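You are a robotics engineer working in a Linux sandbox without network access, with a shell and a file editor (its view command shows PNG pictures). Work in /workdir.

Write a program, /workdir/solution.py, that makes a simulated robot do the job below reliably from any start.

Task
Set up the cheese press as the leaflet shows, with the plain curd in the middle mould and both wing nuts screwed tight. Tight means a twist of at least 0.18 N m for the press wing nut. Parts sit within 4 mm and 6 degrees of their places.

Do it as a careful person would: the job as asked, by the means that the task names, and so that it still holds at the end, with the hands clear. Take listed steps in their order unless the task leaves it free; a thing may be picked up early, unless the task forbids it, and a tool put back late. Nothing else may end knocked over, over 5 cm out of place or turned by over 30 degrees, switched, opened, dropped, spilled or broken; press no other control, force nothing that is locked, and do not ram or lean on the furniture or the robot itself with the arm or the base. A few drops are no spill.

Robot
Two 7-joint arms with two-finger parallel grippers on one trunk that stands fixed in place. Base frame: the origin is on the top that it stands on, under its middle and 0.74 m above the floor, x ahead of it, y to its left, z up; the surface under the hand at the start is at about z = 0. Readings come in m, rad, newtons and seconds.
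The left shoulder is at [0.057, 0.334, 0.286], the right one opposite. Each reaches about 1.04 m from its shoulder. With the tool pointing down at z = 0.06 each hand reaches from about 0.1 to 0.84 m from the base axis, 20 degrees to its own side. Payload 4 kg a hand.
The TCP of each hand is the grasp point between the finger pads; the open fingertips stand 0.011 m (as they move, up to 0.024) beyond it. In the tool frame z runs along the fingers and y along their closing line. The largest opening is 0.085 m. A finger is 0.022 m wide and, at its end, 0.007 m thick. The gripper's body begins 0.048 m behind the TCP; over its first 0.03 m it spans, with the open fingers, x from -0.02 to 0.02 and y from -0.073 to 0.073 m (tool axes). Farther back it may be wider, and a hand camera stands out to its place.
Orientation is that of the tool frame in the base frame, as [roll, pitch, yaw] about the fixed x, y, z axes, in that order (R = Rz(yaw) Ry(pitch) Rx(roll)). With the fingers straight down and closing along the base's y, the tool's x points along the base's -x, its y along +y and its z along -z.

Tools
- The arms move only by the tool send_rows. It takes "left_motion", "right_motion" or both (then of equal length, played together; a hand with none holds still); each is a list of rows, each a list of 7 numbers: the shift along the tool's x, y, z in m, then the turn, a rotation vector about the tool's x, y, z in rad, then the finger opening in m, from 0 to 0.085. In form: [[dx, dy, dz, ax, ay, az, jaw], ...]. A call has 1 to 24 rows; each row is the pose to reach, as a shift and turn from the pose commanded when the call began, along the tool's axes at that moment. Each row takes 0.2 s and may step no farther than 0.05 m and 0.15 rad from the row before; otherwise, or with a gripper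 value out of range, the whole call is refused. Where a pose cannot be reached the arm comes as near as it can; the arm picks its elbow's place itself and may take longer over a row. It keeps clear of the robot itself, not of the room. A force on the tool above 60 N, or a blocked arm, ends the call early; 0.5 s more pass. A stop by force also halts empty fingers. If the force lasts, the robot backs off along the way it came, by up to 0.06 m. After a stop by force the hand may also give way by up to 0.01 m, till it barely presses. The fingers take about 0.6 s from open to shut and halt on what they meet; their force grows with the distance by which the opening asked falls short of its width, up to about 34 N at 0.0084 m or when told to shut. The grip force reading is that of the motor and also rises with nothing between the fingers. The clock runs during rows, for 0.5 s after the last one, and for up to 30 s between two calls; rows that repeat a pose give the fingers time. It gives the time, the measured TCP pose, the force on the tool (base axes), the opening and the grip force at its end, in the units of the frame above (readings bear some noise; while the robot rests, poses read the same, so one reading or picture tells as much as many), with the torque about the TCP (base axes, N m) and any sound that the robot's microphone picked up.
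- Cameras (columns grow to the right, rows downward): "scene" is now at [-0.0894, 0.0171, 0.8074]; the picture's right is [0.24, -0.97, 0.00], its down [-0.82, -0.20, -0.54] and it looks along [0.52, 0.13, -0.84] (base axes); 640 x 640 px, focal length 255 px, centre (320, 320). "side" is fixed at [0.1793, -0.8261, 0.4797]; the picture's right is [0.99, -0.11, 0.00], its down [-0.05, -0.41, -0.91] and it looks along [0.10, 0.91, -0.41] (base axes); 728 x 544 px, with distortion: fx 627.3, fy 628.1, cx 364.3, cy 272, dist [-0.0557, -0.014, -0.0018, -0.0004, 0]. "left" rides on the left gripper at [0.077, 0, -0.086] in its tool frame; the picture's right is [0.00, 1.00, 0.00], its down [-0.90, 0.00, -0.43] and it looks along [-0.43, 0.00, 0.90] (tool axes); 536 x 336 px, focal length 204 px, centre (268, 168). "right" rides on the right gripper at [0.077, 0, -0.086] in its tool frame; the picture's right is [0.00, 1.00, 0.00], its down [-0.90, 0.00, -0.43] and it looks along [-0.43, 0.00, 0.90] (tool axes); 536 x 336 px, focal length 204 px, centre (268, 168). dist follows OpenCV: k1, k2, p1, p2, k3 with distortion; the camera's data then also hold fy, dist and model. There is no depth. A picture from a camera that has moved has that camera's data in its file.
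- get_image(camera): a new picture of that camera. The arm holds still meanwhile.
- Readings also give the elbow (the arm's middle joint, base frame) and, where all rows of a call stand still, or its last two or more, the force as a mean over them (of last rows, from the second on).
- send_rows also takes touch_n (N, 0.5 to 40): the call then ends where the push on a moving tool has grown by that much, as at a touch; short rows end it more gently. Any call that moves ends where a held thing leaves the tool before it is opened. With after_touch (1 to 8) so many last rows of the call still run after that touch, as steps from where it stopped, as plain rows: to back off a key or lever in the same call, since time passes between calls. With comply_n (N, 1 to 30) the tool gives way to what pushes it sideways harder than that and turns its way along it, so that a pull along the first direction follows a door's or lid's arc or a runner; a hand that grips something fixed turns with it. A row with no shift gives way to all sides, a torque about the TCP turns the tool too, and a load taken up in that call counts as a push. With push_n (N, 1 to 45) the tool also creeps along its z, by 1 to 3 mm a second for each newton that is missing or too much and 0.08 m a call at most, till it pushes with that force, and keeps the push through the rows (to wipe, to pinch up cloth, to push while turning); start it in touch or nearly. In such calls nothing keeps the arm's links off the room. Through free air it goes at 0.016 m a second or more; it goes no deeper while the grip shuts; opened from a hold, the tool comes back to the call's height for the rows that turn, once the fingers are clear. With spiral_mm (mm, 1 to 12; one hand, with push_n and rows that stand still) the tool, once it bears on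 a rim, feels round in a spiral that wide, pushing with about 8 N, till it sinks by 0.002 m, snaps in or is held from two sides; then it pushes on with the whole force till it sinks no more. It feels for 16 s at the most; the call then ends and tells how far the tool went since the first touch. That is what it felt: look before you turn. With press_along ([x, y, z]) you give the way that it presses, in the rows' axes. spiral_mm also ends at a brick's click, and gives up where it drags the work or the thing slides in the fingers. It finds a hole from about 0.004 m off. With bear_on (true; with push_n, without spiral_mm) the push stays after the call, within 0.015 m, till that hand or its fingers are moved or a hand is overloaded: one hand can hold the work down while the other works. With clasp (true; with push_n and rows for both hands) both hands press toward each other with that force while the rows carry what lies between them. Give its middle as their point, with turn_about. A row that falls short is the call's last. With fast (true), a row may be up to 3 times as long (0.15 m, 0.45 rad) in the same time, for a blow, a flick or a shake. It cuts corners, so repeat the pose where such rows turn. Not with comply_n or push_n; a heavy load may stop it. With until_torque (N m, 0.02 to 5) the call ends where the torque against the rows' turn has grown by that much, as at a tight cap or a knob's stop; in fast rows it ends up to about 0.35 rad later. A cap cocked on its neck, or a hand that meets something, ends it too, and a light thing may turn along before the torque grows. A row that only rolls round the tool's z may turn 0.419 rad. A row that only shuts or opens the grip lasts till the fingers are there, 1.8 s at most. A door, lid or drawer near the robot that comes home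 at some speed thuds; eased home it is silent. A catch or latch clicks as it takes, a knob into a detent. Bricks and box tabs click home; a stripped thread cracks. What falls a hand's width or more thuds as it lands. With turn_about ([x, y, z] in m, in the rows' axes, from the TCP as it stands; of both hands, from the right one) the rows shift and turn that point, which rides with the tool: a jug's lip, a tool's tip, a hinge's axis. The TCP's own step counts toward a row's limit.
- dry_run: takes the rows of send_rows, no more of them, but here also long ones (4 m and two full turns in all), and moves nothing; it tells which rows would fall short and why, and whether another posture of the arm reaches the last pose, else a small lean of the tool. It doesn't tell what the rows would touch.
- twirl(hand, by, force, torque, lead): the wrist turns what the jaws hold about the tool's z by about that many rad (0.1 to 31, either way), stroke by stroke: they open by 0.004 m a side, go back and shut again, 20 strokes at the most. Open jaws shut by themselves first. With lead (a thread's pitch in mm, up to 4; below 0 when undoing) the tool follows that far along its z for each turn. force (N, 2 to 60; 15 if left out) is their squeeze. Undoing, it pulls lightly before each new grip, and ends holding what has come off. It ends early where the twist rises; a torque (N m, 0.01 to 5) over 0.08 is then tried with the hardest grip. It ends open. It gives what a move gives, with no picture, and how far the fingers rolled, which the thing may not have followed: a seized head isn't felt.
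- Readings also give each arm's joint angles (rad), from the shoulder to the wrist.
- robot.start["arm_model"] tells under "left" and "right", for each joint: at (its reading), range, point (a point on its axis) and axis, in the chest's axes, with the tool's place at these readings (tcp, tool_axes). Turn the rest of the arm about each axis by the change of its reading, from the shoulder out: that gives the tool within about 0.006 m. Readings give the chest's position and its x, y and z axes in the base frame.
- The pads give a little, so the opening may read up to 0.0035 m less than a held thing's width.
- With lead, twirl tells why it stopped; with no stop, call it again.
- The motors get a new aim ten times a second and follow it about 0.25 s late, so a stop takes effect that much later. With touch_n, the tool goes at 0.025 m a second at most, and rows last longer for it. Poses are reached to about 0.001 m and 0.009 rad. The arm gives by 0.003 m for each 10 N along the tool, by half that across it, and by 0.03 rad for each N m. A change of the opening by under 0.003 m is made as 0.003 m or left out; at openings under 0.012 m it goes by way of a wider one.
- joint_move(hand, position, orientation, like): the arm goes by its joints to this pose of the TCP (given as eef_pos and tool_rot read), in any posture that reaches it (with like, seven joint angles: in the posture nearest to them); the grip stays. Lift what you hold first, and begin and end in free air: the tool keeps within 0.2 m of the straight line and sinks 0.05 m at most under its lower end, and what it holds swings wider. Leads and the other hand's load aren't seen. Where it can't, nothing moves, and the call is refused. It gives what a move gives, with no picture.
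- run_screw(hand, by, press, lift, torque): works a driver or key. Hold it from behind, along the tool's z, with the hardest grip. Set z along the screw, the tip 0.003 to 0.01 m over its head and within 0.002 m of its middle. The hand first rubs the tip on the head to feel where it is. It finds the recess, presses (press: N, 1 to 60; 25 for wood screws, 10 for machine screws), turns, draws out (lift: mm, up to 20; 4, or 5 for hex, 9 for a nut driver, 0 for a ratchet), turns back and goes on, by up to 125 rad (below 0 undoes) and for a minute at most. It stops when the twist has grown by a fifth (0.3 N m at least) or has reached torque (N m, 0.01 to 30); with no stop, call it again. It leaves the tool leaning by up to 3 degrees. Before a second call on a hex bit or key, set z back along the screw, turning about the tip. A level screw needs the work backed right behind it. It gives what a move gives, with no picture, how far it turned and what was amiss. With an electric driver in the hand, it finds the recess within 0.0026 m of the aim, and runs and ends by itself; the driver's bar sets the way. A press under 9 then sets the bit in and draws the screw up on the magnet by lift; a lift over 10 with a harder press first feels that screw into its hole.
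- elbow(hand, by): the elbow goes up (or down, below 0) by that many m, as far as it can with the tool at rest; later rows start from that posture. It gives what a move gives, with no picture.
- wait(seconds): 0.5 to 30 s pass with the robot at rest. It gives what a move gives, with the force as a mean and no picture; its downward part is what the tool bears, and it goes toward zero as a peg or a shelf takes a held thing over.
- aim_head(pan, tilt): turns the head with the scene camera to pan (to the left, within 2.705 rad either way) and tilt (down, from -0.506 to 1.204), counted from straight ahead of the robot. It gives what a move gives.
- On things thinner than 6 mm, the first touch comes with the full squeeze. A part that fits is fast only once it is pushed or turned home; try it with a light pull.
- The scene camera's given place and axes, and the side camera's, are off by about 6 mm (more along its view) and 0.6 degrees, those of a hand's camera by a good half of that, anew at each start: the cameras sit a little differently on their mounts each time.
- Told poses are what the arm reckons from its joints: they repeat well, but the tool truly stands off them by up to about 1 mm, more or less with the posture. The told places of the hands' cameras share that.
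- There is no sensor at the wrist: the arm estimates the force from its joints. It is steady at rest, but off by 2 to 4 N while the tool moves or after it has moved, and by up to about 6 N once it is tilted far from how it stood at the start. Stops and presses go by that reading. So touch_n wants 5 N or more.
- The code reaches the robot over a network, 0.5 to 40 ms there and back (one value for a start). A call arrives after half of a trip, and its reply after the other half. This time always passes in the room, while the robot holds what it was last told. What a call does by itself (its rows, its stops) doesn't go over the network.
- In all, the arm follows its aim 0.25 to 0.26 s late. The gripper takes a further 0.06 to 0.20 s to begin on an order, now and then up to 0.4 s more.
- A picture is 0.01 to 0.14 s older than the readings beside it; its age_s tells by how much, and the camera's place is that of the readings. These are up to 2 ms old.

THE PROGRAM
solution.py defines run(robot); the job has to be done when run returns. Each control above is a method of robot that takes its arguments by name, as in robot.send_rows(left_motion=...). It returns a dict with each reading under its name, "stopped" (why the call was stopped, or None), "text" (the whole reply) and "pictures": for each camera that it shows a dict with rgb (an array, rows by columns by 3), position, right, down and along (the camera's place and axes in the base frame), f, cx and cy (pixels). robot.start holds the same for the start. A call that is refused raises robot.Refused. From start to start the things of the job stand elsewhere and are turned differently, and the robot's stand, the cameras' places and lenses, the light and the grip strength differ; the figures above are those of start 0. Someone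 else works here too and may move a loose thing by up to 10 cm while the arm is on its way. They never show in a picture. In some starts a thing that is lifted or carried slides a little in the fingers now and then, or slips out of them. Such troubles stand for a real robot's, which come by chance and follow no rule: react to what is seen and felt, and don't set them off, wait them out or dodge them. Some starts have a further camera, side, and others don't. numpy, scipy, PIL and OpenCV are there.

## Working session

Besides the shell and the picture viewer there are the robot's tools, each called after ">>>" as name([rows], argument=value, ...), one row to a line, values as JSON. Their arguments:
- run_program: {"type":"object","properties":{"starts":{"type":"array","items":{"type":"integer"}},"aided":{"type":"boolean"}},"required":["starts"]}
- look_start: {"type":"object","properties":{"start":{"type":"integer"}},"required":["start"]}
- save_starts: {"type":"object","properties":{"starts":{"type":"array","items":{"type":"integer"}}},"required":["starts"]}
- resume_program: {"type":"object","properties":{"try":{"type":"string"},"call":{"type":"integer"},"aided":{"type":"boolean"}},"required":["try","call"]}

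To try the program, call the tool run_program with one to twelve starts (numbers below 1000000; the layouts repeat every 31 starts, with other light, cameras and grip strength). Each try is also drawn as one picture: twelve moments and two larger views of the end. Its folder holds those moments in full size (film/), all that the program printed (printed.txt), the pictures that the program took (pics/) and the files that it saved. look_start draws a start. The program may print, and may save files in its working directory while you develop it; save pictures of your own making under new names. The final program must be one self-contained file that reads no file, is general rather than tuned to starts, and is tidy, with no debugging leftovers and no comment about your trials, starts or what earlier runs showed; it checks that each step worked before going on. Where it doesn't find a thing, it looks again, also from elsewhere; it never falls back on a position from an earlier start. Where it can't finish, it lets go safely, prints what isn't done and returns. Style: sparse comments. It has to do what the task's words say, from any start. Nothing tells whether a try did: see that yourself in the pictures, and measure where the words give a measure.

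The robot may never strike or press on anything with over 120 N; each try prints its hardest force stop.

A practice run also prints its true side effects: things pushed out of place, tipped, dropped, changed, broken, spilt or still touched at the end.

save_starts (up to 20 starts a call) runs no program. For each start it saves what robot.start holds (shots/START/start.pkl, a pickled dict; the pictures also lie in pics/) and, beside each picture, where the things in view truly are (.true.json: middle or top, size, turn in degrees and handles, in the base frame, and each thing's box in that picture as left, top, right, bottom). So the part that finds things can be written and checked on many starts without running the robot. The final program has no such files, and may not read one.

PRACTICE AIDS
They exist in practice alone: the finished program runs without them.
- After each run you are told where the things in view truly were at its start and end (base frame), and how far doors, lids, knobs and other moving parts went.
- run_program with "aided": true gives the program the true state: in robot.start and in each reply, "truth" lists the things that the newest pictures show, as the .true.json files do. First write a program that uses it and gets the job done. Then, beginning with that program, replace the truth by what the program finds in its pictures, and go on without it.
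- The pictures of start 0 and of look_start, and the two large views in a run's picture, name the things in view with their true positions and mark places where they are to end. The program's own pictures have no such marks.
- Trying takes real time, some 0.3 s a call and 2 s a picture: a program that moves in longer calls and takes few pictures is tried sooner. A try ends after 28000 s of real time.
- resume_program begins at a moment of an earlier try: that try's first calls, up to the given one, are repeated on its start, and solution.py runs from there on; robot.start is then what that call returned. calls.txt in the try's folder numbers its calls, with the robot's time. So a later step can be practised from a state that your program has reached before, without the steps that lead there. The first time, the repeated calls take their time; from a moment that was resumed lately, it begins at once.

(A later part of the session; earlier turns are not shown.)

```bash
cd /workdir && cat dev/p4_find.py dev/p15_grip.py
```

```text
# ---------------------------------------------------------------- finding the parts

CELL, CORNER, CELLS = 0.002, np.array([-0.08, -0.72]), (720, 350)
HEIGHTS = np.array([0, 4, 8, 13, 18]) * MM


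class Thing:
    def __init__(self, kind, pose, score=0.0):
        self.kind, self.shape, self.pose, self.score = kind, kind.shape, pose, score
        self.inspected, self.misses, self.drags, self.seat = False, 0, 0, None

    @property
    def middle(self):
        return self.pose(self.shape.middle)

    def distance(self, points):
        local = self.pose.inv(points)
        local = local[np.all(np.abs(local - self.shape.middle) < self.shape.size / 2 + 0.03, 1)]
        return min(-depth_in(s, local).max() for s in self.shape.solids) if len(local) else 0.03

    def enters(self, other, margin):
        return any(np.mean(a.shape.holds((a.pose.inv * b.pose)(b.shape.core), margin)) > 0.25 for a, b in ((self, other), (other, self)))

    def overlaps(self, other):
        reach = max(0.016, *(0.4 * min(t.shape.size[:2]) for t in (self, other)))
        return self.enters(other, 2 * MM) or np.linalg.norm((self.middle - other.middle)[:2]) < reach


def board_white(views):
    """The commonest tint ahead of the robot is the green board's; by it a camera's colour cast is taken out."""
    spots = lattice(1000, 15) * (0.11, 0.36, 0) + (0.36, 0, BOARD_TOP)
    tints = np.vstack([(v.tint + v.white)[v.cells(v.project(spots[v.sees(spots)]))] for v in views])
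    white = np.median(tints, 0)
    for reach in (0.14, 0.1, 0.07, 0.05):
        white = np.median(tints[np.linalg.norm(tints[:, :2] - white[:2], axis=1) < reach], 0)
    return white


def likeness(tints, tint):
    spread = 0.06 + 0.13 * np.linalg.norm(tint[:2])
    return np.exp(-0.5 * np.sum(((tints - tint) / (spread, spread, 0.7)) ** 2, -1)).astype(np.float32)


def chart(views, images, z):
    """The images laid on the level z and blended, each counting most right under its camera."""
    xs, ys = (CORNER[i] + CELL * np.arange(CELLS[1 - i], dtype=np.float32) for i in (0, 1))
    total, weight = 0, 1e-7
    for view, image in zip(views, images):
        lens = np.array([[view.f, 0, view.centre[0]], [0, view.f, view.centre[1]], [0, 0, 1]])
        H = lens @ view.pose.R.T @ np.stack([CELL * Y, CELL * X, np.r_[CORNER, z] - view.pose.p], 1)
        laid, free = (cv2.warpPerspective(m.astype(np.float32), H, CELLS, flags=cv2.INTER_LINEAR | cv2.WARP_INVERSE_MAP)
                      for m in (image, view.free))
        x, y, height = view.pose.p - z * Z
        w = (free > 0.99) * (1 + ((xs[:, None] - x) ** 2 + (ys - y) ** 2) / height ** 2) ** -4 / height ** 2
        total, weight = total + w * laid, weight + w
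    return (total / (weight + 0.02)).astype(np.float32)


def footprint(shape, yaw):
    """A filter that likes the shape's colour under it and not round it."""
    half = int(np.hypot(*shape.size[:2]) / 2 / CELL) + 6
    ticks = np.arange(-half, half + 1) * CELL
    points = np.stack(np.broadcast_arrays(ticks[:, None], ticks, 0), -1) @ turn(yaw * Z)
    under = np.any([shape.holds(points + z * Z) for z in (1 * MM, 3 * MM)], 0).astype(np.uint8)
    near, far = (cv2.dilate(under, np.ones((n, n))) for n in (5, 11))
    return (under / under.sum() - 0.7 * (far - near) / (far - near).sum()).astype(np.float32)


def cells_of(points):
    return ((points[..., 1::-1] - CORNER[::-1]) / CELL).round().astype(np.int32)


def lookup(plan, points):
    j, i = cells_of(points).clip(0, np.array(CELLS) - 1).T
    return plan[i, j]


class Room:
    """What stays as it is: the table, the board, the leaflet behind it, the cloth and the robot's own stands."""

    def __init__(self, views):
        green = chart(views, [likeness(v.tint, np.zeros(3)) for v in views], BOARD_TOP) > 0.3
        green = cv2.morphologyEx(green.astype(np.uint8), cv2.MORPH_OPEN, np.ones((5, 5)))
        _, labels, stats, _ = cv2.connectedComponentsWithStats(green)
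        large = np.flatnonzero(stats[1:, cv2.CC_STAT_AREA] > 1500) + 1
        if not len(large):
            raise Trouble('the board is not in sight')
        outline = cv2.boxPoints(cv2.minAreaRect(cv2.findNonZero(np.isin(labels, large).astype(np.uint8))))
        outline = np.c_[outline[:, ::-1] * CELL + CORNER, np.zeros(4)]
        self.board, self.back = Prism(outline / MM, Z * BOARD_TOP / MM), np.sort(outline[:, 0])[2:].mean()
        middle = outline[:, 1].mean() / MM
        self.leaflet = Prism([(self.back / MM + x, middle - 230, z) for x, z in ((8, 0), (200, 0), (200, 280), (140, 280))], Y * 460)
        self.foot, self.stands = None, [Cylinder(50, 0, 300), Cylinder(48, 0, 300, 60, 330), Cylinder(48, 0, 300, 60, -330)]
        red = chart(views, [v.tint[..., 0] - v.tint[..., 2].clip(-9, 0) * 0.1 + v.tint[..., 1].clip(-9, 0) > 0.6 for v in views], 0.02) > 0.5
        cloth = cv2.morphologyEx(red.astype(np.uint8), cv2.MORPH_CLOSE, np.ones((5, 5)))
        cloth = cv2.morphologyEx(cloth, cv2.MORPH_OPEN, cv2.getStructuringElement(cv2.MORPH_ELLIPSE, (25, 25)))
        self.off_cloth = (cv2.distanceTransform(1 - cloth, cv2.DIST_L2, 3).clip(0, 99) - cv2.distanceTransform(cloth, cv2.DIST_L2, 3)) * CELL
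        bare = cv2.fillConvexPoly(np.ones_like(cloth), cells_of(outline), 0)
        self.open = ((self.off_cloth > 0.008) & (cv2.distanceTransform(bare, cv2.DIST_L2, 3) * CELL < 0.21)).astype(np.uint8)
        (j0, i0), (j1, _) = cells_of(np.array([[self.back / MM - 4, middle + y] for y in (-240, 240)]) * MM)
        self.open[i0:, j0:j1] = 0
        self.spots = [np.array([self.back - x, middle * MM + y, BOARD_TOP]) for x in (0.065, 0.11, 0.155) for y in np.arange(-7, 8) * 0.05]
        for stand in self.stands:
            cv2.circle(self.open, cells_of(stand.axis).tolist(), int((stand.r + 0.008) / CELL), 0, -1)

    def level(self, points):
        """The height of the table, the board or the foot of the press under the points."""
        flat = points * (1, 1, 0)
        on_foot = self.foot is not None and depth_in(FOOT.shape.solids[0], self.foot.pose.inv(flat + Z * 0.02)) > 0
        return BOARD_TOP * (depth_in(self.board, flat + Z * BOARD_TOP / 2) > 0) + FOOT_TOP * MM * on_foot

    def buries(self, points):
        return np.mean(self.level(points) - points[:, 2] > 4 * MM) > 0.12

    def distance(self, points):
        cloth = np.maximum(lookup(self.off_cloth, points) + 0.4 * (points[:, 2] - 0.03).clip(0), points[:, 2] - 0.11)
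        low = points[points[:, 2] < BOARD_TOP - MM, :2]
        beside = (low @ self.board.normals[:4, :2].T - self.board.offsets[:4]).max(1).min(initial=1)
        return min(cloth.min(), beside, *(-depth_in(body, points).max() for body in [self.leaflet] + self.stands))


def seeds(kind, views, others, room):
    """Places and yaws where the pictures' colours hint at a part of this kind."""
    small_steel = kind in SMALL_STEEL
    images = [v.glitter if small_steel else likeness(v.tint, kind.tint) for v in views]
    hints = chart(views, images, BOARD_TOP + min(kind.height * (0.5 if small_steel else 1), 0.043 if kind.round else 0.024))
    for other in others:
        corners = other.pose(other.shape.corners)
        hull = cv2.convexHull(cells_of(corners))
        cv2.polylines(cv2.fillConvexPoly(hints, hull, 0), [hull], True, 0, 5)
    hints *= room.open
    yaws = np.arange(0, 180, 4) * DEG if kind.long else [0.0]
    maps = np.stack([cv2.filter2D(hints, -1, footprint(WASHER.shape if small_steel else kind.shape, a)) for a in yaws])
    best, found = cv2.GaussianBlur(maps.max(0), (0, 0), 1), []
    while len(found) < (8 if small_steel else kind.count + 2 + 2 * kind.round) and best.max() > 0.015:
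        i, j = np.unravel_index(best.argmax(), best.shape)
        found.append((np.r_[CORNER + CELL * np.array([i, j]), 0], yaws[maps[:, i, j].argmax()]))
        cv2.circle(best, (int(j), int(i)), int(0.5 * max(kind.shape.size[0], 0.035) / CELL), 0, -1)
    return found


def standing(kind, yaw):
    if kind.long:
        return [turn((yaw + a * DEG) * Z) for a in (-3, -1.5, 0, 1.5, 3)]
    return [turn((yaw + a * DEG) * Z) for a in range(0, 1 if kind.round else 180, 15)]


def leaning(kind, yaw):
    if kind.long:
        return [turn(yaw * Z) @ turn(a * DEG * axis) for axis, size in ((X, 20), (Y, 3), (Y, 7), (Y, 11)) for a in (size, -size)]
    return [turn(18 * DEG * axis) @ R for axis in Cylinder.ring(6 if kind.round else 4) for R in standing(kind, yaw)]


def lying(kind, yaw):
    return [turn(a * DEG * Z) @ turn(tilt * DEG * X) @ turn(spin * DEG * Z) for tilt, spin in kind.falls
            for a in range(0, 1 if tilt == 180 and kind.round else 180 if tilt == 180 or kind.two_way else 360, 20)]


def judge(kind, pose, views, screens=()):
    """How well edges and colours agree with a part at this pose."""
    tints, glitter = [], []
    for view in views:
        points = pose(kind.shape.core)
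        for other, where in screens:
            points = points[~other.hides(where.inv(points), where.inv(view.pose.p))]
        cells = view.cells(view.project(points[view.sees(points)]))
        tints, glitter = tints + list(view.tint[cells]), glitter + list(view.glitter[cells])
    if len(tints) < 25:
        return 0.0
    colour = likeness(np.array(tints), kind.tint).mean() + 0.1 * (kind is WASHER)
    if kind in SMALL_STEEL:
        colour = (colour + 0.3) * min(1, np.mean(glitter) / 0.38) ** 3
    return support(kind.looks(pose), pose, views, screens) * colour ** 0.5


def ends_show(kind, pose, views, screens=()):
    """Whether a long part matches better at this pose than a little farther along itself."""
    at, *beside = scores(kind.shape, pose, views, np.outer([0, 0.007, -0.007], pose.R[:, 0]), 0, screens, most=400)
    return not kind.long or at > max(beside) + 0.035


def merit(thing, views, screens, room):
    """Ranks rival readings of one place by how well they match and by how much they explain."""
    kind, shape, pose = thing.kind, thing.shape, thing.pose
    if kind not in SMALL_STEEL:
        return thing.score * sum(v.edges(shape, v.pose.inv * pose, screens)[3].sum() for v in views) ** 0.6
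    corners = pose(shape.corners)
    gap = corners[:, 2].min() - np.median(room.level(corners))
    detail = sum((v.response(0)[:, v.silhouette(shape, pose, 1) & (v.free > 0)].max(0) / 255 - 0.3).clip(0).sum() for v in views)
    return support(kind.looks(pose), pose, views, screens) * detail ** 0.6 / np.hypot(1, gap / (7 * MM))


def lookalikes(kind, among):
    """From afar a spring and a wing nut may be taken for each other."""
    return [k for k in SMALL_STEEL if k in among] if kind in SMALL_STEEL else [kind]


def nearest(views, spot):
    return sorted((v for v in views if v.sees(spot)), key=lambda v: np.linalg.norm(v.pose.p - spot))[:4]


def locate(kinds, place, yaw, views, room, reach=9, screens=(), heights=HEIGHTS):
    """The kind and the pose, standing, leaning or lying near this place, that explain most in the pictures."""
    spot = np.r_[place[:2], max(0.02, place[2])]
    views, found = nearest(views, spot), [(0, Thing(kinds[0], Pose(spot)))]
    if not views:
        return found[0][1]
    step = np.linalg.norm(views[0].pose.p - spot) / views[0].f * 1.6 / MM
    shifts = np.vstack([lattice(reach, step) + (z - max(heights)) * Z for z in heights])

    def rival(kind, pose, bonus, twist):
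        pose = fit(kind.shape, pose, views, 3, (twist, twist, 6), (2, 1.5, 1.25), screens)
        thing = Thing(kind, pose, bonus * judge(kind, pose, views, screens))
        return merit(thing, views, screens, room) * (bonus if kind in SMALL_STEEL else 1), thing, bonus, twist
    ways = (standing, 1.1, 0.3), (leaning, 1 if kinds[0].long else 0.93, 6), (lying, 1, 6)
    for kind, (turns, *rating) in itertools.product(kinds, ways):
        shape = kind.shape
        poses = [Pose(np.r_[(place - R @ shape.middle)[:2], max(heights) - (shape.corners @ R.T)[:, 2].min()], R) for R in turns(kind, yaw)]
        best = search(kind.looks(poses[0]), poses, views, shifts, 1, screens) if poses else []
        found += [rival(kind, pose, *rating) for _, pose in best[:2 + (kind in SMALL_STEEL)]]
    _, thing, *rating = max(found, key=lambda f: f[0])
    if rating and thing.kind.long:  # it looks much the same when shifted along itself
        along = thing.pose.R[:, 0]
        poses = [thing.pose + along * 0.033 * k for k in (-4, -3, -2, -1, 0, 1, 2, 3, 4)]
        found += [rival(thing.kind, pose, *rating) for _, pose in search(thing.shape, poses, views, lattice(17, 1, [along]), 1, screens)[:2]]
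    return max(found, key=lambda f: f[0])[1]


def detect(wanted, views, others, room, strictness=1):
    """Looks for the wanted kinds (one entry a piece) clear of the other things; the large ones come first."""
    wanted, found = list(wanted), []
    for group in ([FOOT], [PAN, PLATE, WOOD_BAR, RED_BAR], [MOULD, *CURDS, FOLLOWER, WASHER], lookalikes(NUT, wanted)[:1]):
        views = [v.apart_from(others + found) for v in views] if set(group) & set(SMALL_STEEL) else views
        hopes = [locate(lookalikes(kind, wanted), place, yaw, views, room) for kind in group if kind in wanted
                 for place, yaw in seeds(kind, views, others + found, room)]
        for thing in sorted(hopes, key=lambda t: -t.score):
            sure = thing.score > strictness * {WASHER: 0.17, SPRING: 0.25, NUT: 0.25}.get(thing.kind, 0.36)
            if sure and thing.kind in wanted and lookup(room.open, thing.middle) and not any(map(thing.overlaps, others + found)):
                wanted.remove(thing.kind)
                found.append(thing)
    return found


def retrace(lost, views, others, room):
    """Looks for a part round the place where it left the fingers, also on top of other things."""
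    kind, place = lost.kind, lost.middle * (1, 1, 0)
    column = np.vstack([lattice(60, 20) + place + z * Z for z in np.arange(0.01, 0.17, 0.02)])
    others = [t for t in others if t.distance(column) < 0.029]
    top = max([BOARD_TOP] + [t.pose(t.shape.solids[0].corners)[:, 2].max() for t in others])
    screens, layers = [(t.shape, t.pose) for t in others], [np.arange(0, top + 0.012, 0.005)] + [HEIGHTS] * (kind in SMALL_STEEL)
    hopes = [locate([kind], place + shift, lost.pose.yaw + angle * DEG, views, room, 14, screens, heights)
             for heights in layers for shift in lattice(28, 28) for angle in (range(-32, 33, 8) if kind.long else [0])]
    for thing in hopes:  # the edges of the steel pan can pass for a small steel part
        thing.score += 0.12 * (kind in SMALL_STEEL and room.level(thing.middle) < 2 * BOARD_TOP)
    hopes = [t for t in hopes if t.score > 0.42 and not room.buries(t.pose(t.shape.core))]
    hopes = [t for t in hopes if not any(t.overlaps(o) if o.shape is t.shape else t.enters(o, -4 * MM) for o in others)]
    return sorted(hopes, key=lambda t: t.score)[-1:]


def calibrate(views, foot):
    """A hand camera's mount, from the finger pads and the foot in its pictures."""
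    pads = [Shape([pad(views[0].jaw, side)], gap=1) for side in (1, -1)]
    rough = [View(v.picture, Pose(), v.jaw, CAMERA) for v in views]
    shifts = lattice(10, 1, (X, Y, Z))
    mount = CAMERA + -shifts[sum(scores(p, Pose(), rough, shifts, 1, masked=False) for p in pads).argmax()]
    for view in views:
        view.set_mount(mount)
    foot = locate([FOOT], foot.p, foot.yaw, views, None, 15).pose
    foot = Pose(foot.p, turn(foot.yaw * Z))

    def sights(x):
        eye = nudge(mount.inv, x, np.zeros(3))
        moved = nudge(foot, np.r_[x[6:9], 0, 0, x[9]], np.zeros(3))
        return ([(v, p, eye, (), False) for v in views for p in pads]
                + [(v, FOOT.shape, eye * v.tool.inv * moved + x[10 + 3 * k:13 + 3 * k], (), True) for k, v in enumerate(views)])
    sigma = [2 * MM] * 3 + [0.6 * DEG] * 3 + [4 * MM] * 3 + [DEG] + [0.08 * MM] * 3 * len(views)
    return nudge(mount.inv, solve(sights, sigma, (3, 2.5, 2, 1.5, 1.25)), np.zeros(3)).inv


# ---------------------------------------------------------------- the gripper (tool frame)

OPEN = 0.085
CAMERA = Pose((0.0767, 0, -0.086), turn(-0.44481 * Y) @ turn(90 * DEG * Z))


def tip(jaw):
    """How far the fingertips stand beyond the TCP."""
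    return np.sqrt(0.055 ** 2 - (jaw / 2 - 0.0062) ** 2) - 0.0305


def pad(jaw, side, grow=0.0):
    y, z = jaw / 2 / MM, tip(jaw) / MM
    return box(-11 - grow, 11 + grow, side * (y + 0.3 - grow), side * (y + 6.7 + grow), z - 37.5, z + grow)


def linkage(jaw):
    y, z = jaw / 2 / MM, tip(jaw) / MM
    bodies = [box(-19, 19, -22, 22, -70, -50)]
    for s in (1, -1):
        bodies += [Prism([(-8, s * a, b) for a, b in ((y + 6, z - 3), (y + 14, z - 15), (y + 18, z - 40), (y + 6, z - 40))], (16, 0, 0)),
                   Prism([(-20, s * a, b) for a, b in ((y + 1, z - 39), (y + 31, z - 39), (y / 3 + 59, -78), (6, -78))], (40, 0, 0))]
    return bodies


def gripper_outline(jaw):
    return [b.corners for b in linkage(jaw) + [pad(jaw, 1, 1), pad(jaw, -1, 1), box(-40, 40, -60, 60, -80, -70)]]


@functools.lru_cache(maxsize=40)
def gripper_points(jaw):
    """Points all over the hand and wrist, for keeping them clear of things."""
    bodies = linkage(jaw) + [pad(jaw, 1, 0.3), pad(jaw, -1, 0.3), box(62, 92, -14, 14, -104, -73), box(30, 75, -12, 12, -125, -88),
                             box(30, 72, -46, 46, -165, -128)]
    points = [part[0] for body in bodies for part in body.edges(5 * MM)]
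    points += [(a + b) / 2 for body in bodies for a, b in itertools.combinations_with_replacement(body.corners, 2)]
    rings = [Cylinder.ring(28) * (0.04 if z > -0.09 else 0.05) + z * Z for z in np.arange(-0.075, -0.36, -0.012)]
    return np.vstack(points + rings)
```

```bash
cd /workdir && cat dev/show.py | head -40; cat dev/x_dev.py | head -70; RAW=1 ./py dev/show.py 3055 "(see|seat|placed) (plain|chilli|herb)" 40 2 5 2>&1 | tail -3
```

```text
# show.py start[,start] pattern [r k cols]
from dev.lib import *
import re
r,k,cols=(list(map(int,sys.argv[3:]))+[50,3,5][len(sys.argv[3:]):])
ims=[]
for st in sys.argv[1].split(','):
    d,S=snaps(st)
    for s in S:
        if re.search(sys.argv[2],'%s %d'%(s['name'],s['call'])):
            v,items=load_snap(d,s); sh,p=items[-1]
            ims.append(overlay(v,items if not os.environ.get('RAW') else [],p(sh.middle) if r else None,r,k,'%s %s %d'%(st[-5:],s['name'],s['call'])))
print(len(ims)); save(grid(ims[:40],cols))


import pickle, time, traceback, gzip
RESUME = None
_T0, _CAP = time.time(), 8400
np.set_printoptions(precision=2, suppress=True, linewidth=250)
_D = dict(n=0, snaps=[], log=None, calls=0, t=0)
def note(*a):
    if _D['log'] is None: _D['log'] = open('log.txt', 'w')
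    print('%4d' % _D['calls'], *a, file=_D['log'], flush=True)
def count_picture():
    _D['n'] += 1
    return _D['n'] - 1
def _shape(s):
    for k in KINDS:
        if k.shape is s: return k.name
    return [(type(b).__name__, b.__dict__) for b in s.solids]
def snap(name, views, items):
    for v in views:
        _D['snaps'].append(dict(name=name, call=_D['calls'], n=v.picture['n'], tool=(v.tool.p, v.tool.R), cam=(v.pose.p, v.pose.R), jaw=v.jaw, white=v.white,
                                items=[(_shape(s), p.p, p.R) for s, p in items]))
def checkpoint(job, goal=None):
    th = lambda t: (t.kind.name, t.pose.p, t.pose.R, t.score)
    pp = lambda p: None if p is None else (p.p, p.R)
    room = {k: v for k, v in job.room.__dict__.items() if k in ('back', 'off_cloth', 'open', 'spots')}
    room['off_cloth'] = room['off_cloth'].astype(np.float16)
    bodies = dict(board=job.room.board.__dict__, leaflet=job.room.leaflet.__dict__, stands=[b.__dict__ for b in job.room.stands])
    d = dict(loose=[th(t) for t in job.loose], fitted=[th(t) for t in job.fitted], room=room, bodies=bodies, goal=pp(goal), turners=[a.name for a in job.turners],
             arms=[(pp(a.mount), a.white, a.jaw, job.loose.index(a.held) if a.held else None, pp(a.grip)) for a in job.arms])
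    gzip.open('state%d.pkl' % _D['calls'], 'wb').write(pickle.dumps(d))
def _mk(cls, dd):
    b = object.__new__(cls); b.__dict__.update(dd); return b
def restore(job, path=None):
    path = path or RESUME
    if not path: return False
    d = pickle.loads(gzip.open('/workdir/runs/' + path).read()); by = {k.name: k for k in KINDS}
    th = lambda t: Thing(by[t[0]], Pose(t[1], t[2]), t[3])
    job.loose, job.fitted = [th(t) for t in d['loose']], [th(t) for t in d['fitted']]
    job.foot = job.fitted[0]; job.room = _mk(Room, d['room']); job.room.off_cloth = job.room.off_cloth.astype(np.float32)
    job.room.foot = job.foot
    for t, (kind, base, *place) in zip(job.fitted[1:], STEPS): t.seat = Seat(kind, job.fitted[base], *place)
    job.room.board, job.room.leaflet = _mk(Prism, d['bodies']['board']), _mk(Prism, d['bodies']['leaflet'])
    job.room.stands = [_mk(Cylinder, b) for b in d['bodies']['stands']]
    for a, (m, w, jaw, held, grip) in zip(job.arms, d['arms']):
        a.mount, a.white, a.jaw, a.held, a.grip = Pose(*m), w, jaw, None if held is None else job.loose[held], grip and Pose(*grip)
    job.room.__dict__.setdefault('spots', [np.array([job.room.back - x, job.foot.pose.p[1] + y, BOARD_TOP]) for x in (0.065, 0.11, 0.155) for y in np.arange(-7, 8) * 0.05]); job.turners = [job.arms[n == 'right'] for n in d.get('turners', [])]
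    job.goal = d['goal'] and Pose(*d['goal'])
    _D['calls'] = int(path.split('state')[1].split('.')[0])
    return True
class _Spy:
    def __init__(s, r): s.r = r; s.start = r.start; s.Refused = r.Refused
    def __getattr__(s, k):
        def f(**kw):
            if time.time() - _T0 > _CAP: note('CAPPED'); print('CAPPED'); raise SystemExit
            r = getattr(s.r, k)(**kw); _D['calls'] += 1
            _D['t'] = r.get('time_s', _D['t'])
            if r.get('sound') or r.get('sounds') or ' heard' in r.get('text', ''): note('   SOUND', r.get('sound') or r.get('sounds') or r['text'][r['text'].find('heard') - 30:][:140])
            return r
        return f
_begin = Job.begin
Job.begin = lambda job: restore(job) or _begin(job)
_run = run
def run(robot):
    global _T0
    _T0 = time.time()
    try:
        _run(_Spy(robot))
    except SystemExit: pass
    except Exception:
        note(traceback.format_exc()); print(traceback.format_exc()[-300:])
21
```

View /workdir/pics/a.png

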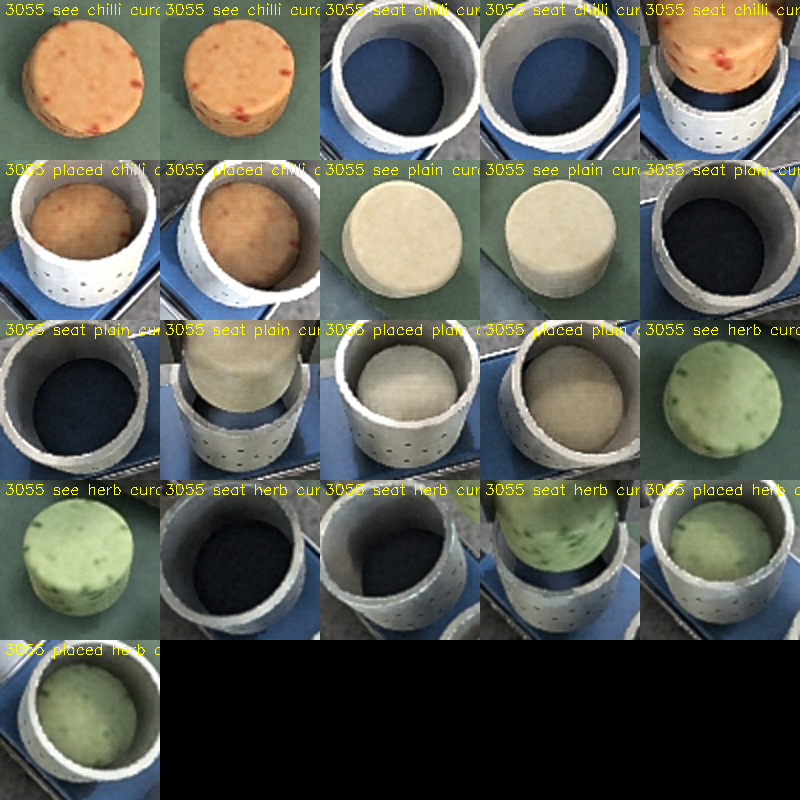

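```bash
cd /workdir && cp -r dev dev_051 && cat > solution.py <<'EOF'
def run(robot):
    robot.wait(seconds=0.5)
EOF
grep -c . runs/051_start3055/calls.txt; grep -i sound runs/051_start3055/log.txt runs/051_start3054/log.txt | head
```

```text
1265
```

>>> resume_program(try="051_start3055", call=462)

```text
start 3055: the program ran to its end; ended at 661 s after 1 calls; force stops 0; side effects: press curd1 is still touched; picture: runs/052_start3055/film.png
truly, at the start (base frame, m): cheese press foot middle [0.38, 0.1, 0.088], turned -90.0 degrees; whey pan middle [0.495, 0.375, 0.014], turned -90.0 degrees; draining plate middle [0.405, 0.39, 0.016], turned -90.0 degrees; cheese mould middle [0.495, -0.11, 0.03], turned -90.0 degrees; chilli curd middle [0.427, -0.205, 0.021], turned -70.0 degrees; cheese follower middle [0.335, -0.11, 0.024], turned -90.0 degrees; cheese mould middle [0.495, -0.195, 0.03], turned -90.0 degrees; plain curd middle [0.424, -0.307, 0.021], turned 113.0 degrees; cheese follower middle [0.157, -0.041, 0.016], turned -38.0 degrees; cheese mould middle [0.504, -0.346, 0.026], turned 161.0 degrees; herb curd middle [0.474, 0.05, 0.021], turned 8.0 degrees; cheese follower middle [0.346, -0.315, 0.024], turned -34.0 degrees; wooden press bar middle [0.312, 0.37, 0.025], turned -90.0 degrees; red press bar middle [0.252, 0.37, 0.022], turned -90.0 degrees; press spring middle [0.242, 0.146, 0.02], turned -146.0 degrees; brass press washer middle [0.255, -0.096, 0.017], turned -90.0 degrees
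truly, at the end (base frame, m): cheese press foot middle [0.38, 0.1, 0.088], turned -90.0 degrees; whey pan middle [0.38, 0.1, 0.038], turned -90.0 degrees; draining plate middle [0.381, 0.099, 0.044], turned -90.0 degrees; cheese mould middle [0.38, 0.165, 0.074], turned -105.0 degrees; chilli curd middle [0.381, 0.165, 0.065], turned -57.0 degrees; cheese follower middle [0.335, -0.11, 0.024], turned -90.0 degrees; cheese mould middle [0.381, 0.099, 0.074], turned -105.0 degrees; plain curd middle [0.335, 0.087, 0.204], turned 143.0 degrees; cheese follower middle [0.157, -0.041, 0.016], turned -38.0 degrees; cheese mould middle [0.381, 0.034, 0.074], turned -154.0 degrees; herb curd middle [0.474, 0.05, 0.021], turned 8.0 degrees; cheese follower middle [0.346, -0.315, 0.024], turned -34.0 degrees; wooden press bar middle [0.312, 0.37, 0.025], turned -90.0 degrees; red press bar middle [0.252, 0.37, 0.022], turned -90.0 degrees; press spring middle [0.242, 0.146, 0.02], turned -146.0 degrees; brass press washer middle [0.255, -0.096, 0.017], turned -90.0 degrees
```

```bash
cd /workdir; RAW=1 ./py dev/show.py 051_start3055,051_start3054 "see draining" 0 1 3 2>&1 | tail -3
```

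```text
24
```

>>> resume_program(try="051_start3055", call=492)

```text
start 3055: the program ran to its end; ended at 691 s after 1 calls; force stops 0; side effects: press curd1 broken; picture: runs/053_start3055/film.png
truly, at the start (base frame, m): cheese press foot middle [0.38, 0.1, 0.088], turned -90.0 degrees; whey pan middle [0.495, 0.375, 0.014], turned -90.0 degrees; draining plate middle [0.405, 0.39, 0.016], turned -90.0 degrees; cheese mould middle [0.495, -0.11, 0.03], turned -90.0 degrees; chilli curd middle [0.427, -0.205, 0.021], turned -70.0 degrees; cheese follower middle [0.335, -0.11, 0.024], turned -90.0 degrees; cheese mould middle [0.495, -0.195, 0.03], turned -90.0 degrees; plain curd middle [0.424, -0.307, 0.021], turned 113.0 degrees; cheese follower middle [0.157, -0.041, 0.016], turned -38.0 degrees; cheese mould middle [0.504, -0.346, 0.026], turned 161.0 degrees; herb curd middle [0.474, 0.05, 0.021], turned 8.0 degrees; cheese follower middle [0.346, -0.315, 0.024], turned -34.0 degrees; wooden press bar middle [0.312, 0.37, 0.025], turned -90.0 degrees; red press bar middle [0.252, 0.37, 0.022], turned -90.0 degrees; press spring middle [0.242, 0.146, 0.02], turned -146.0 degrees; brass press washer middle [0.255, -0.096, 0.017], turned -90.0 degrees
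truly, at the end (base frame, m): cheese press foot middle [0.38, 0.1, 0.088], turned -90.0 degrees; whey pan middle [0.38, 0.1, 0.038], turned -90.0 degrees; draining plate middle [0.381, 0.099, 0.044], turned -90.0 degrees; cheese mould middle [0.38, 0.165, 0.074], turned -105.0 degrees; chilli curd middle [0.381, 0.165, 0.065], turned -57.0 degrees; cheese follower middle [0.335, -0.11, 0.024], turned -90.0 degrees; cheese mould middle [0.382, 0.101, 0.074], turned -104.0 degrees; plain curd middle [0.383, 0.101, 0.065], turned 144.0 degrees; cheese follower middle [0.157, -0.041, 0.016], turned -38.0 degrees; cheese mould middle [0.381, 0.034, 0.074], turned -154.0 degrees; herb curd middle [0.474, 0.05, 0.021], turned 8.0 degrees; cheese follower middle [0.346, -0.315, 0.024], turned -34.0 degrees; wooden press bar middle [0.312, 0.37, 0.025], turned -90.0 degrees; red press bar middle [0.252, 0.37, 0.022], turned -90.0 degrees; press spring middle [0.242, 0.146, 0.02], turned -146.0 degrees; brass press washer middle [0.255, -0.096, 0.017], turned -90.0 degrees
```

View /workdir/pics/a.png

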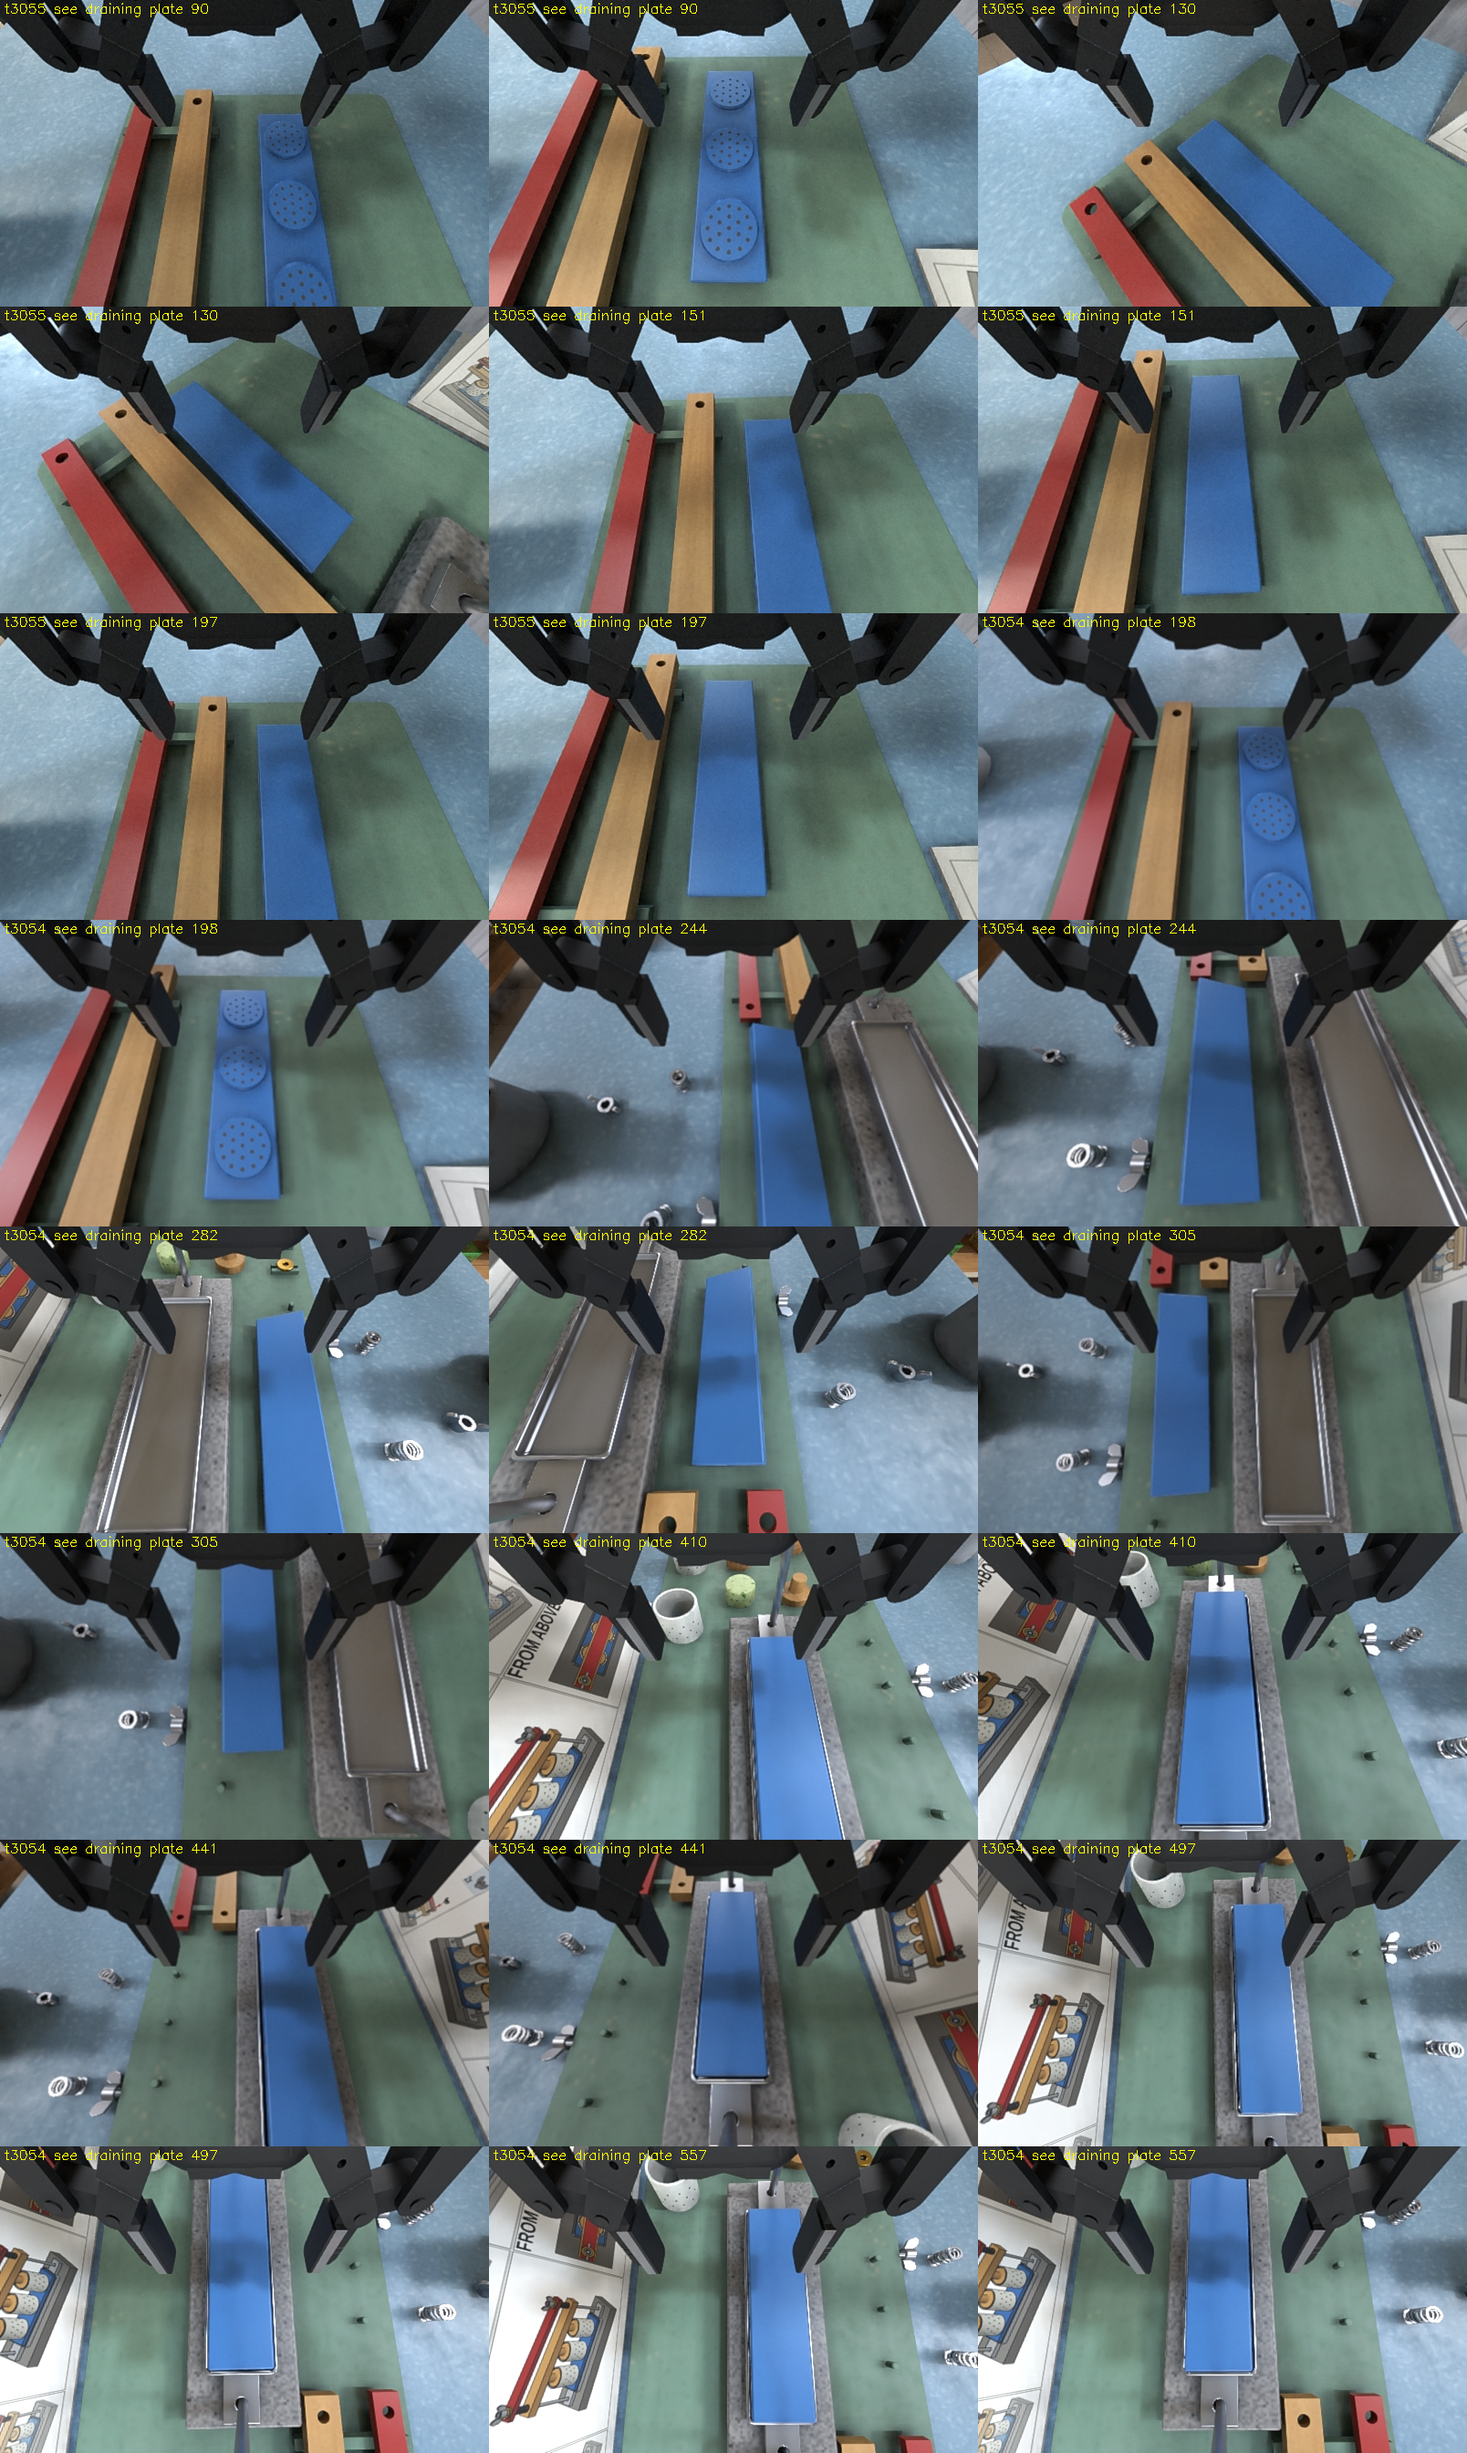

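```bash
cd /workdir && grep -H "retraced \[('wooden\|retraced \[('red bar" runs/0[2-5]*/log.txt | sed -E 's/array//g; s/ +/ /g; s/runs.//; s/log.txt//; s/np.float64//' | cut -c1-105; grep -H "grip " runs/0[3-5]*/log.txt | grep "jaw 21.0\|jaw 15.0" | awk '{print $4}' | sed -E 's/\..*//' | sort -n | uniq -c | tr '\n' ';'; cat dev/p2_vision.py
```

```text
041_start2028/: 811 retraced [('red bar', ([240.31, 269.03, 21.73]), 0, 99, (0.88))]
041_start2050/: 779 retraced [('red bar', ([252.35, 269.48, 21.85]), 0, 90, (0.94))]
041_start2055/: 822 retraced [('red bar', ([251.08, 268.14, 21.29]), 0, 86, (0.93))]
041_start2055/: 860 retraced [('red bar', ([250.15, 265.18, 21.05]), 0, 86, (0.93))]
041_start2065/: 911 retraced [('wooden bar', ([339.19, 349.72, 14.72]), 0, 91, (0.98))]
043_start3013/: 776 retraced [('red bar', ([251.05, 267.82, 22.23]), 0, 90, (0.92))]
044_start3009/: 854 retraced [('red bar', ([312.11, 177.39, 19.83]), 3, 90, 0.82), ('red bar', ([312.11, 
      2 [;      7 [-0;      2 [0;     51 23;    171 24;     22 29;     74 30;      1 31;

# ---------------------------------------------------------------- pictures

OPPONENT = np.array([[0.33, 0.34, 0.33], [1.3, -1.3, 0], [0, -1.3, 1.3]], np.float32)
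BINS = 8


class View:
    """One picture of a hand's camera, with the pose of its tool."""

    def __init__(self, picture, tool, jaw, mount, white=(0, 0, 0)):
        self.picture, self.rgb, self.tool, self.jaw = picture, np.array(picture['rgb'], np.float32), tool, jaw
        self.f, self.centre = picture['f'], np.array([picture['cx'], picture['cy']])
        self.image, self.responses = cv2.GaussianBlur(self.rgb @ OPPONENT.T, (0, 0), 0.6), {}
        self.set_mount(mount)
        self.set_white(white)

    def set_white(self, white):
        """Tint: log red/green, log blue/green and log brightness, less those of white. Glitter: fine grey contrast."""
        logs, self.white = np.log(cv2.GaussianBlur(self.rgb, (0, 0), 0.7) + 2), np.array(white, np.float32)
        self.tint = np.stack([logs[..., 0] - logs[..., 1], logs[..., 2] - logs[..., 1], logs.mean(2)], 2) - self.white
        light, grey = self.tint[..., 2], np.exp(-np.sum((self.tint[..., :2] - STEEL[:2]) ** 2, 2) / 0.06)
        self.glitter = (np.abs(light - cv2.GaussianBlur(light, (0, 0), 2.5)).clip(0, 0.5) * 3 * grey).astype(np.float32)

    def set_mount(self, mount):
        self.pose = self.tool * mount
        self.free = np.zeros(self.rgb.shape[:2], np.uint8)
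        self.free[3:-3, 3:-3] = 1
        for points in gripper_outline(self.jaw):
            hull = cv2.convexHull(self.pixels(mount.inv(points)).round().astype(np.int32))
            cv2.fillConvexPoly(self.free, hull, 0)

    def in_hand(self):
        """The same picture, placed in the tool's frame."""
        view = copy.copy(self)
        view.pose, view.tool = self.tool.inv * self.pose, Pose()
        return view

    def pixels(self, local):
        return (local[..., :2] / np.maximum(local[..., 2:], 5 * MM) * self.f + self.centre).clip(-4000, 4000)

    def project(self, points):
        return self.pixels(self.pose.inv(points))

    def cells(self, uv):
        height, width = self.free.shape
        return np.rint(uv[..., 1]).astype(int).clip(0, height - 1), np.rint(uv[..., 0]).astype(int).clip(0, width - 1)

    def sees(self, points):
        return self.free[self.cells(self.project(points))] > 0

    def silhouette(self, shape, pose, grow):
        mask = np.zeros_like(self.free)
        for solid in shape.solids:
            cv2.fillConvexPoly(mask, cv2.convexHull(self.project(pose(solid.corners)).round().astype(np.int32)), 1)
        return cv2.dilate(mask, np.ones((2 * grow + 1,) * 2)) > 0

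    def apart_from(self, things):
        """The same picture without the glitter that these things account for."""
        view = copy.copy(self)
        for thing in things:
            view.glitter = view.glitter * ~self.silhouette(thing.shape, thing.pose, 2)
        return view

    def response(self, spread):
        """How strong an edge each pixel has for each direction of the normal."""
        if spread not in self.responses:
            gx, gy = (cv2.Sobel(self.image, cv2.CV_32F, *d, scale=0.125) for d in ((1, 0), (0, 1)))
            a, b = (cv2.GaussianBlur(m.sum(2), (0, 0), 0.6) for m in (gx * gx - gy * gy, 2 * gx * gy))
            size = np.hypot(a, b) + 1e-6
            strength, maps = size / (size + 12), []
            for angle in np.arange(BINS) * 2 * np.pi / BINS:
                m = strength * ((a * np.float32(np.cos(angle)) + b * np.float32(np.sin(angle))) / size).clip(0) ** 2
                if spread:
                    m = cv2.GaussianBlur(cv2.dilate(m, np.ones((2 * spread + 1,) * 2)), (0, 0), 0.7 * spread)
                maps.append((255 * m).astype(np.uint8))
            self.responses[spread] = np.stack(maps)
        return self.responses[spread]

    def edges(self, shape, pose, screens=(), masked=True):
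        """Points (shape frame), pixels, normals and weights of the edges in sight; pose is in the camera's frame."""
        points, tangents, weights = shape.edges(pose.inv.p)
        local = pose(points)
        uv = self.pixels(local)
        seen = (self.free[self.cells(uv)] > 0) if masked else np.all((uv > 3) & (uv < 2 * self.centre - 4), 1)
        for other, where in screens:
            seen &= ~other.hides((where.inv * self.pose)(local), where.inv(self.pose.p))
        along = self.pixels(pose(points + tangents * shape.gap)) - uv
        length = np.linalg.norm(along, axis=1) + 1e-9
        normals = np.stack([-along[:, 1], along[:, 0]], 1) / length[:, None]
        return points[seen], uv[seen], normals[seen], (weights * length.clip(0, 3) / 3)[seen]

    def nearest_edge(self, uv, normals, reach):
        """Offset along each normal to the most telling edge within reach, and how far it can be trusted."""
        steps = np.arange(-reach - 1, reach + 1.01, 0.25)
        grid = (uv[:, None] + steps[:, None] * normals[:, None]).astype(np.float32)
        profile = cv2.remap(self.image, grid[..., 0], grid[..., 1], cv2.INTER_CUBIC, borderMode=cv2.BORDER_REPLICATE)
        slope, steps = np.linalg.norm(profile[:, 4:] - profile[:, :-4], axis=2), steps[3:-3]
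        a, b, c = slope[:, :-2], slope[:, 1:-1], slope[:, 2:]
        merit = ((b >= a) & (b > c)) * b ** 0.7 * np.exp(-(steps / reach) ** 2)
        best = np.arange(len(uv)), merit.argmax(1)
        a, b, c = a[best], b[best], c[best]
        offset = steps[best[1]] + 0.125 * (a - c) / np.minimum(a - 2 * b + c, -1e-6)
        found = merit[best] > 0
        return np.where(found, offset, 0), found * b * b / (b * b + 40)


def solve(sights, sigma, reaches):
    """Finds the parameters x ~ N(0, sigma) for which the edges of sights(x) lie on those in the pictures."""
    sigma = np.array(sigma, float)
    x = np.zeros(len(sigma))
    for reach in reaches:
        nudged = [sights(x + 1e-5 * e) for e in np.eye(len(x))]
        rows = [np.zeros((0, len(x) + 2))]
        for k, (view, shape, pose, screens, masked) in enumerate(sights(x)):
            points, uv, normals, weights = view.edges(shape, pose, screens, masked)
            if len(points):
                offset, trust = view.nearest_edge(uv, normals, reach)
                slopes = [np.sum((view.pixels(s[k][2](points)) - uv) * normals, 1) / 1e-5 for s in nudged]
                rows.append(np.column_stack(slopes + [offset, weights * trust]))
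        rows = np.vstack(rows)
        J, offset, step = rows[:, :-2], rows[:, -2], np.zeros(len(x))
        for scale in (0.6, 0.4, 0.3):
            w = 3 * rows[:, -1] / (1 + ((offset - J @ step) / (scale * reach)) ** 2)
            step = np.linalg.solve(J.T @ (J * w[:, None]) + np.diag(sigma ** -2), J.T @ (w * offset) - x / sigma ** 2)
        x += step
    return x


def nudge(pose, x, about, axes=np.eye(3)):
    return pose.turned(axes @ x[3:6], pose(about)) + axes @ x[:3]


def fit(shape, pose, views, shift, twist, reaches=(3, 2, 1.5, 1.25), screens=(), axes=np.eye(3), about=None):
    """Refines a pose; shift (mm) and twist (degrees) say how far it may be off along and about the axes."""
    about = shape.middle if about is None else about

    def sights(x):
        moved = nudge(pose, x, about, axes)
        return [(v, shape, v.pose.inv * moved, screens, True) for v in views]
    sigma = np.r_[np.broadcast_to(shift, 3) * MM, np.broadcast_to(twist, 3) * DEG]
    return nudge(pose, solve(sights, sigma, reaches), about, axes)


def scores(shape, pose, views, shifts, spread, screens=(), masked=True, most=90):
    """The share of the shape's edges that the pictures bear out, for each shift of the pose."""
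    total, weight = np.zeros(len(shifts)), 0.0
    for view in views:
        local = view.pose.inv * pose
        points, _, normals, weights = view.edges(shape, local, screens, masked)
        every = len(points) // most + 1
        bins = np.rint(np.arctan2(normals[::every, 1], normals[::every, 0]) * BINS / np.pi).astype(int) % BINS
        cells = view.cells(view.pixels(local(points[::every]) + (shifts @ view.pose.R)[:, None]))
        total += view.response(spread)[(bins,) + cells] @ weights[::every] * every / 255
        weight += weights[::every].sum() * every
    return total / (weight + 3)


def support(shape, pose, views, screens=()):
    return scores(shape, pose, views, np.zeros((1, 3)), 0, screens, most=400)[0]


def lattice(reach, step, axes=(X, Y)):
    ticks = np.arange(-reach, reach + 1e-9, step) * MM
    return np.array(list(itertools.product(ticks, repeat=len(axes)))) @ np.array(axes)


def search(shape, poses, views, shifts, spread=1, screens=(), masked=True):
    """Each pose at its best shift, with its score, the best first."""
    found = []
    for pose in poses:
        s = scores(shape, pose, views, shifts, spread, screens, masked)
        found.append((s.max(), pose + shifts[s.argmax()]))
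    return sorted(found, key=lambda f: -f[0])
```

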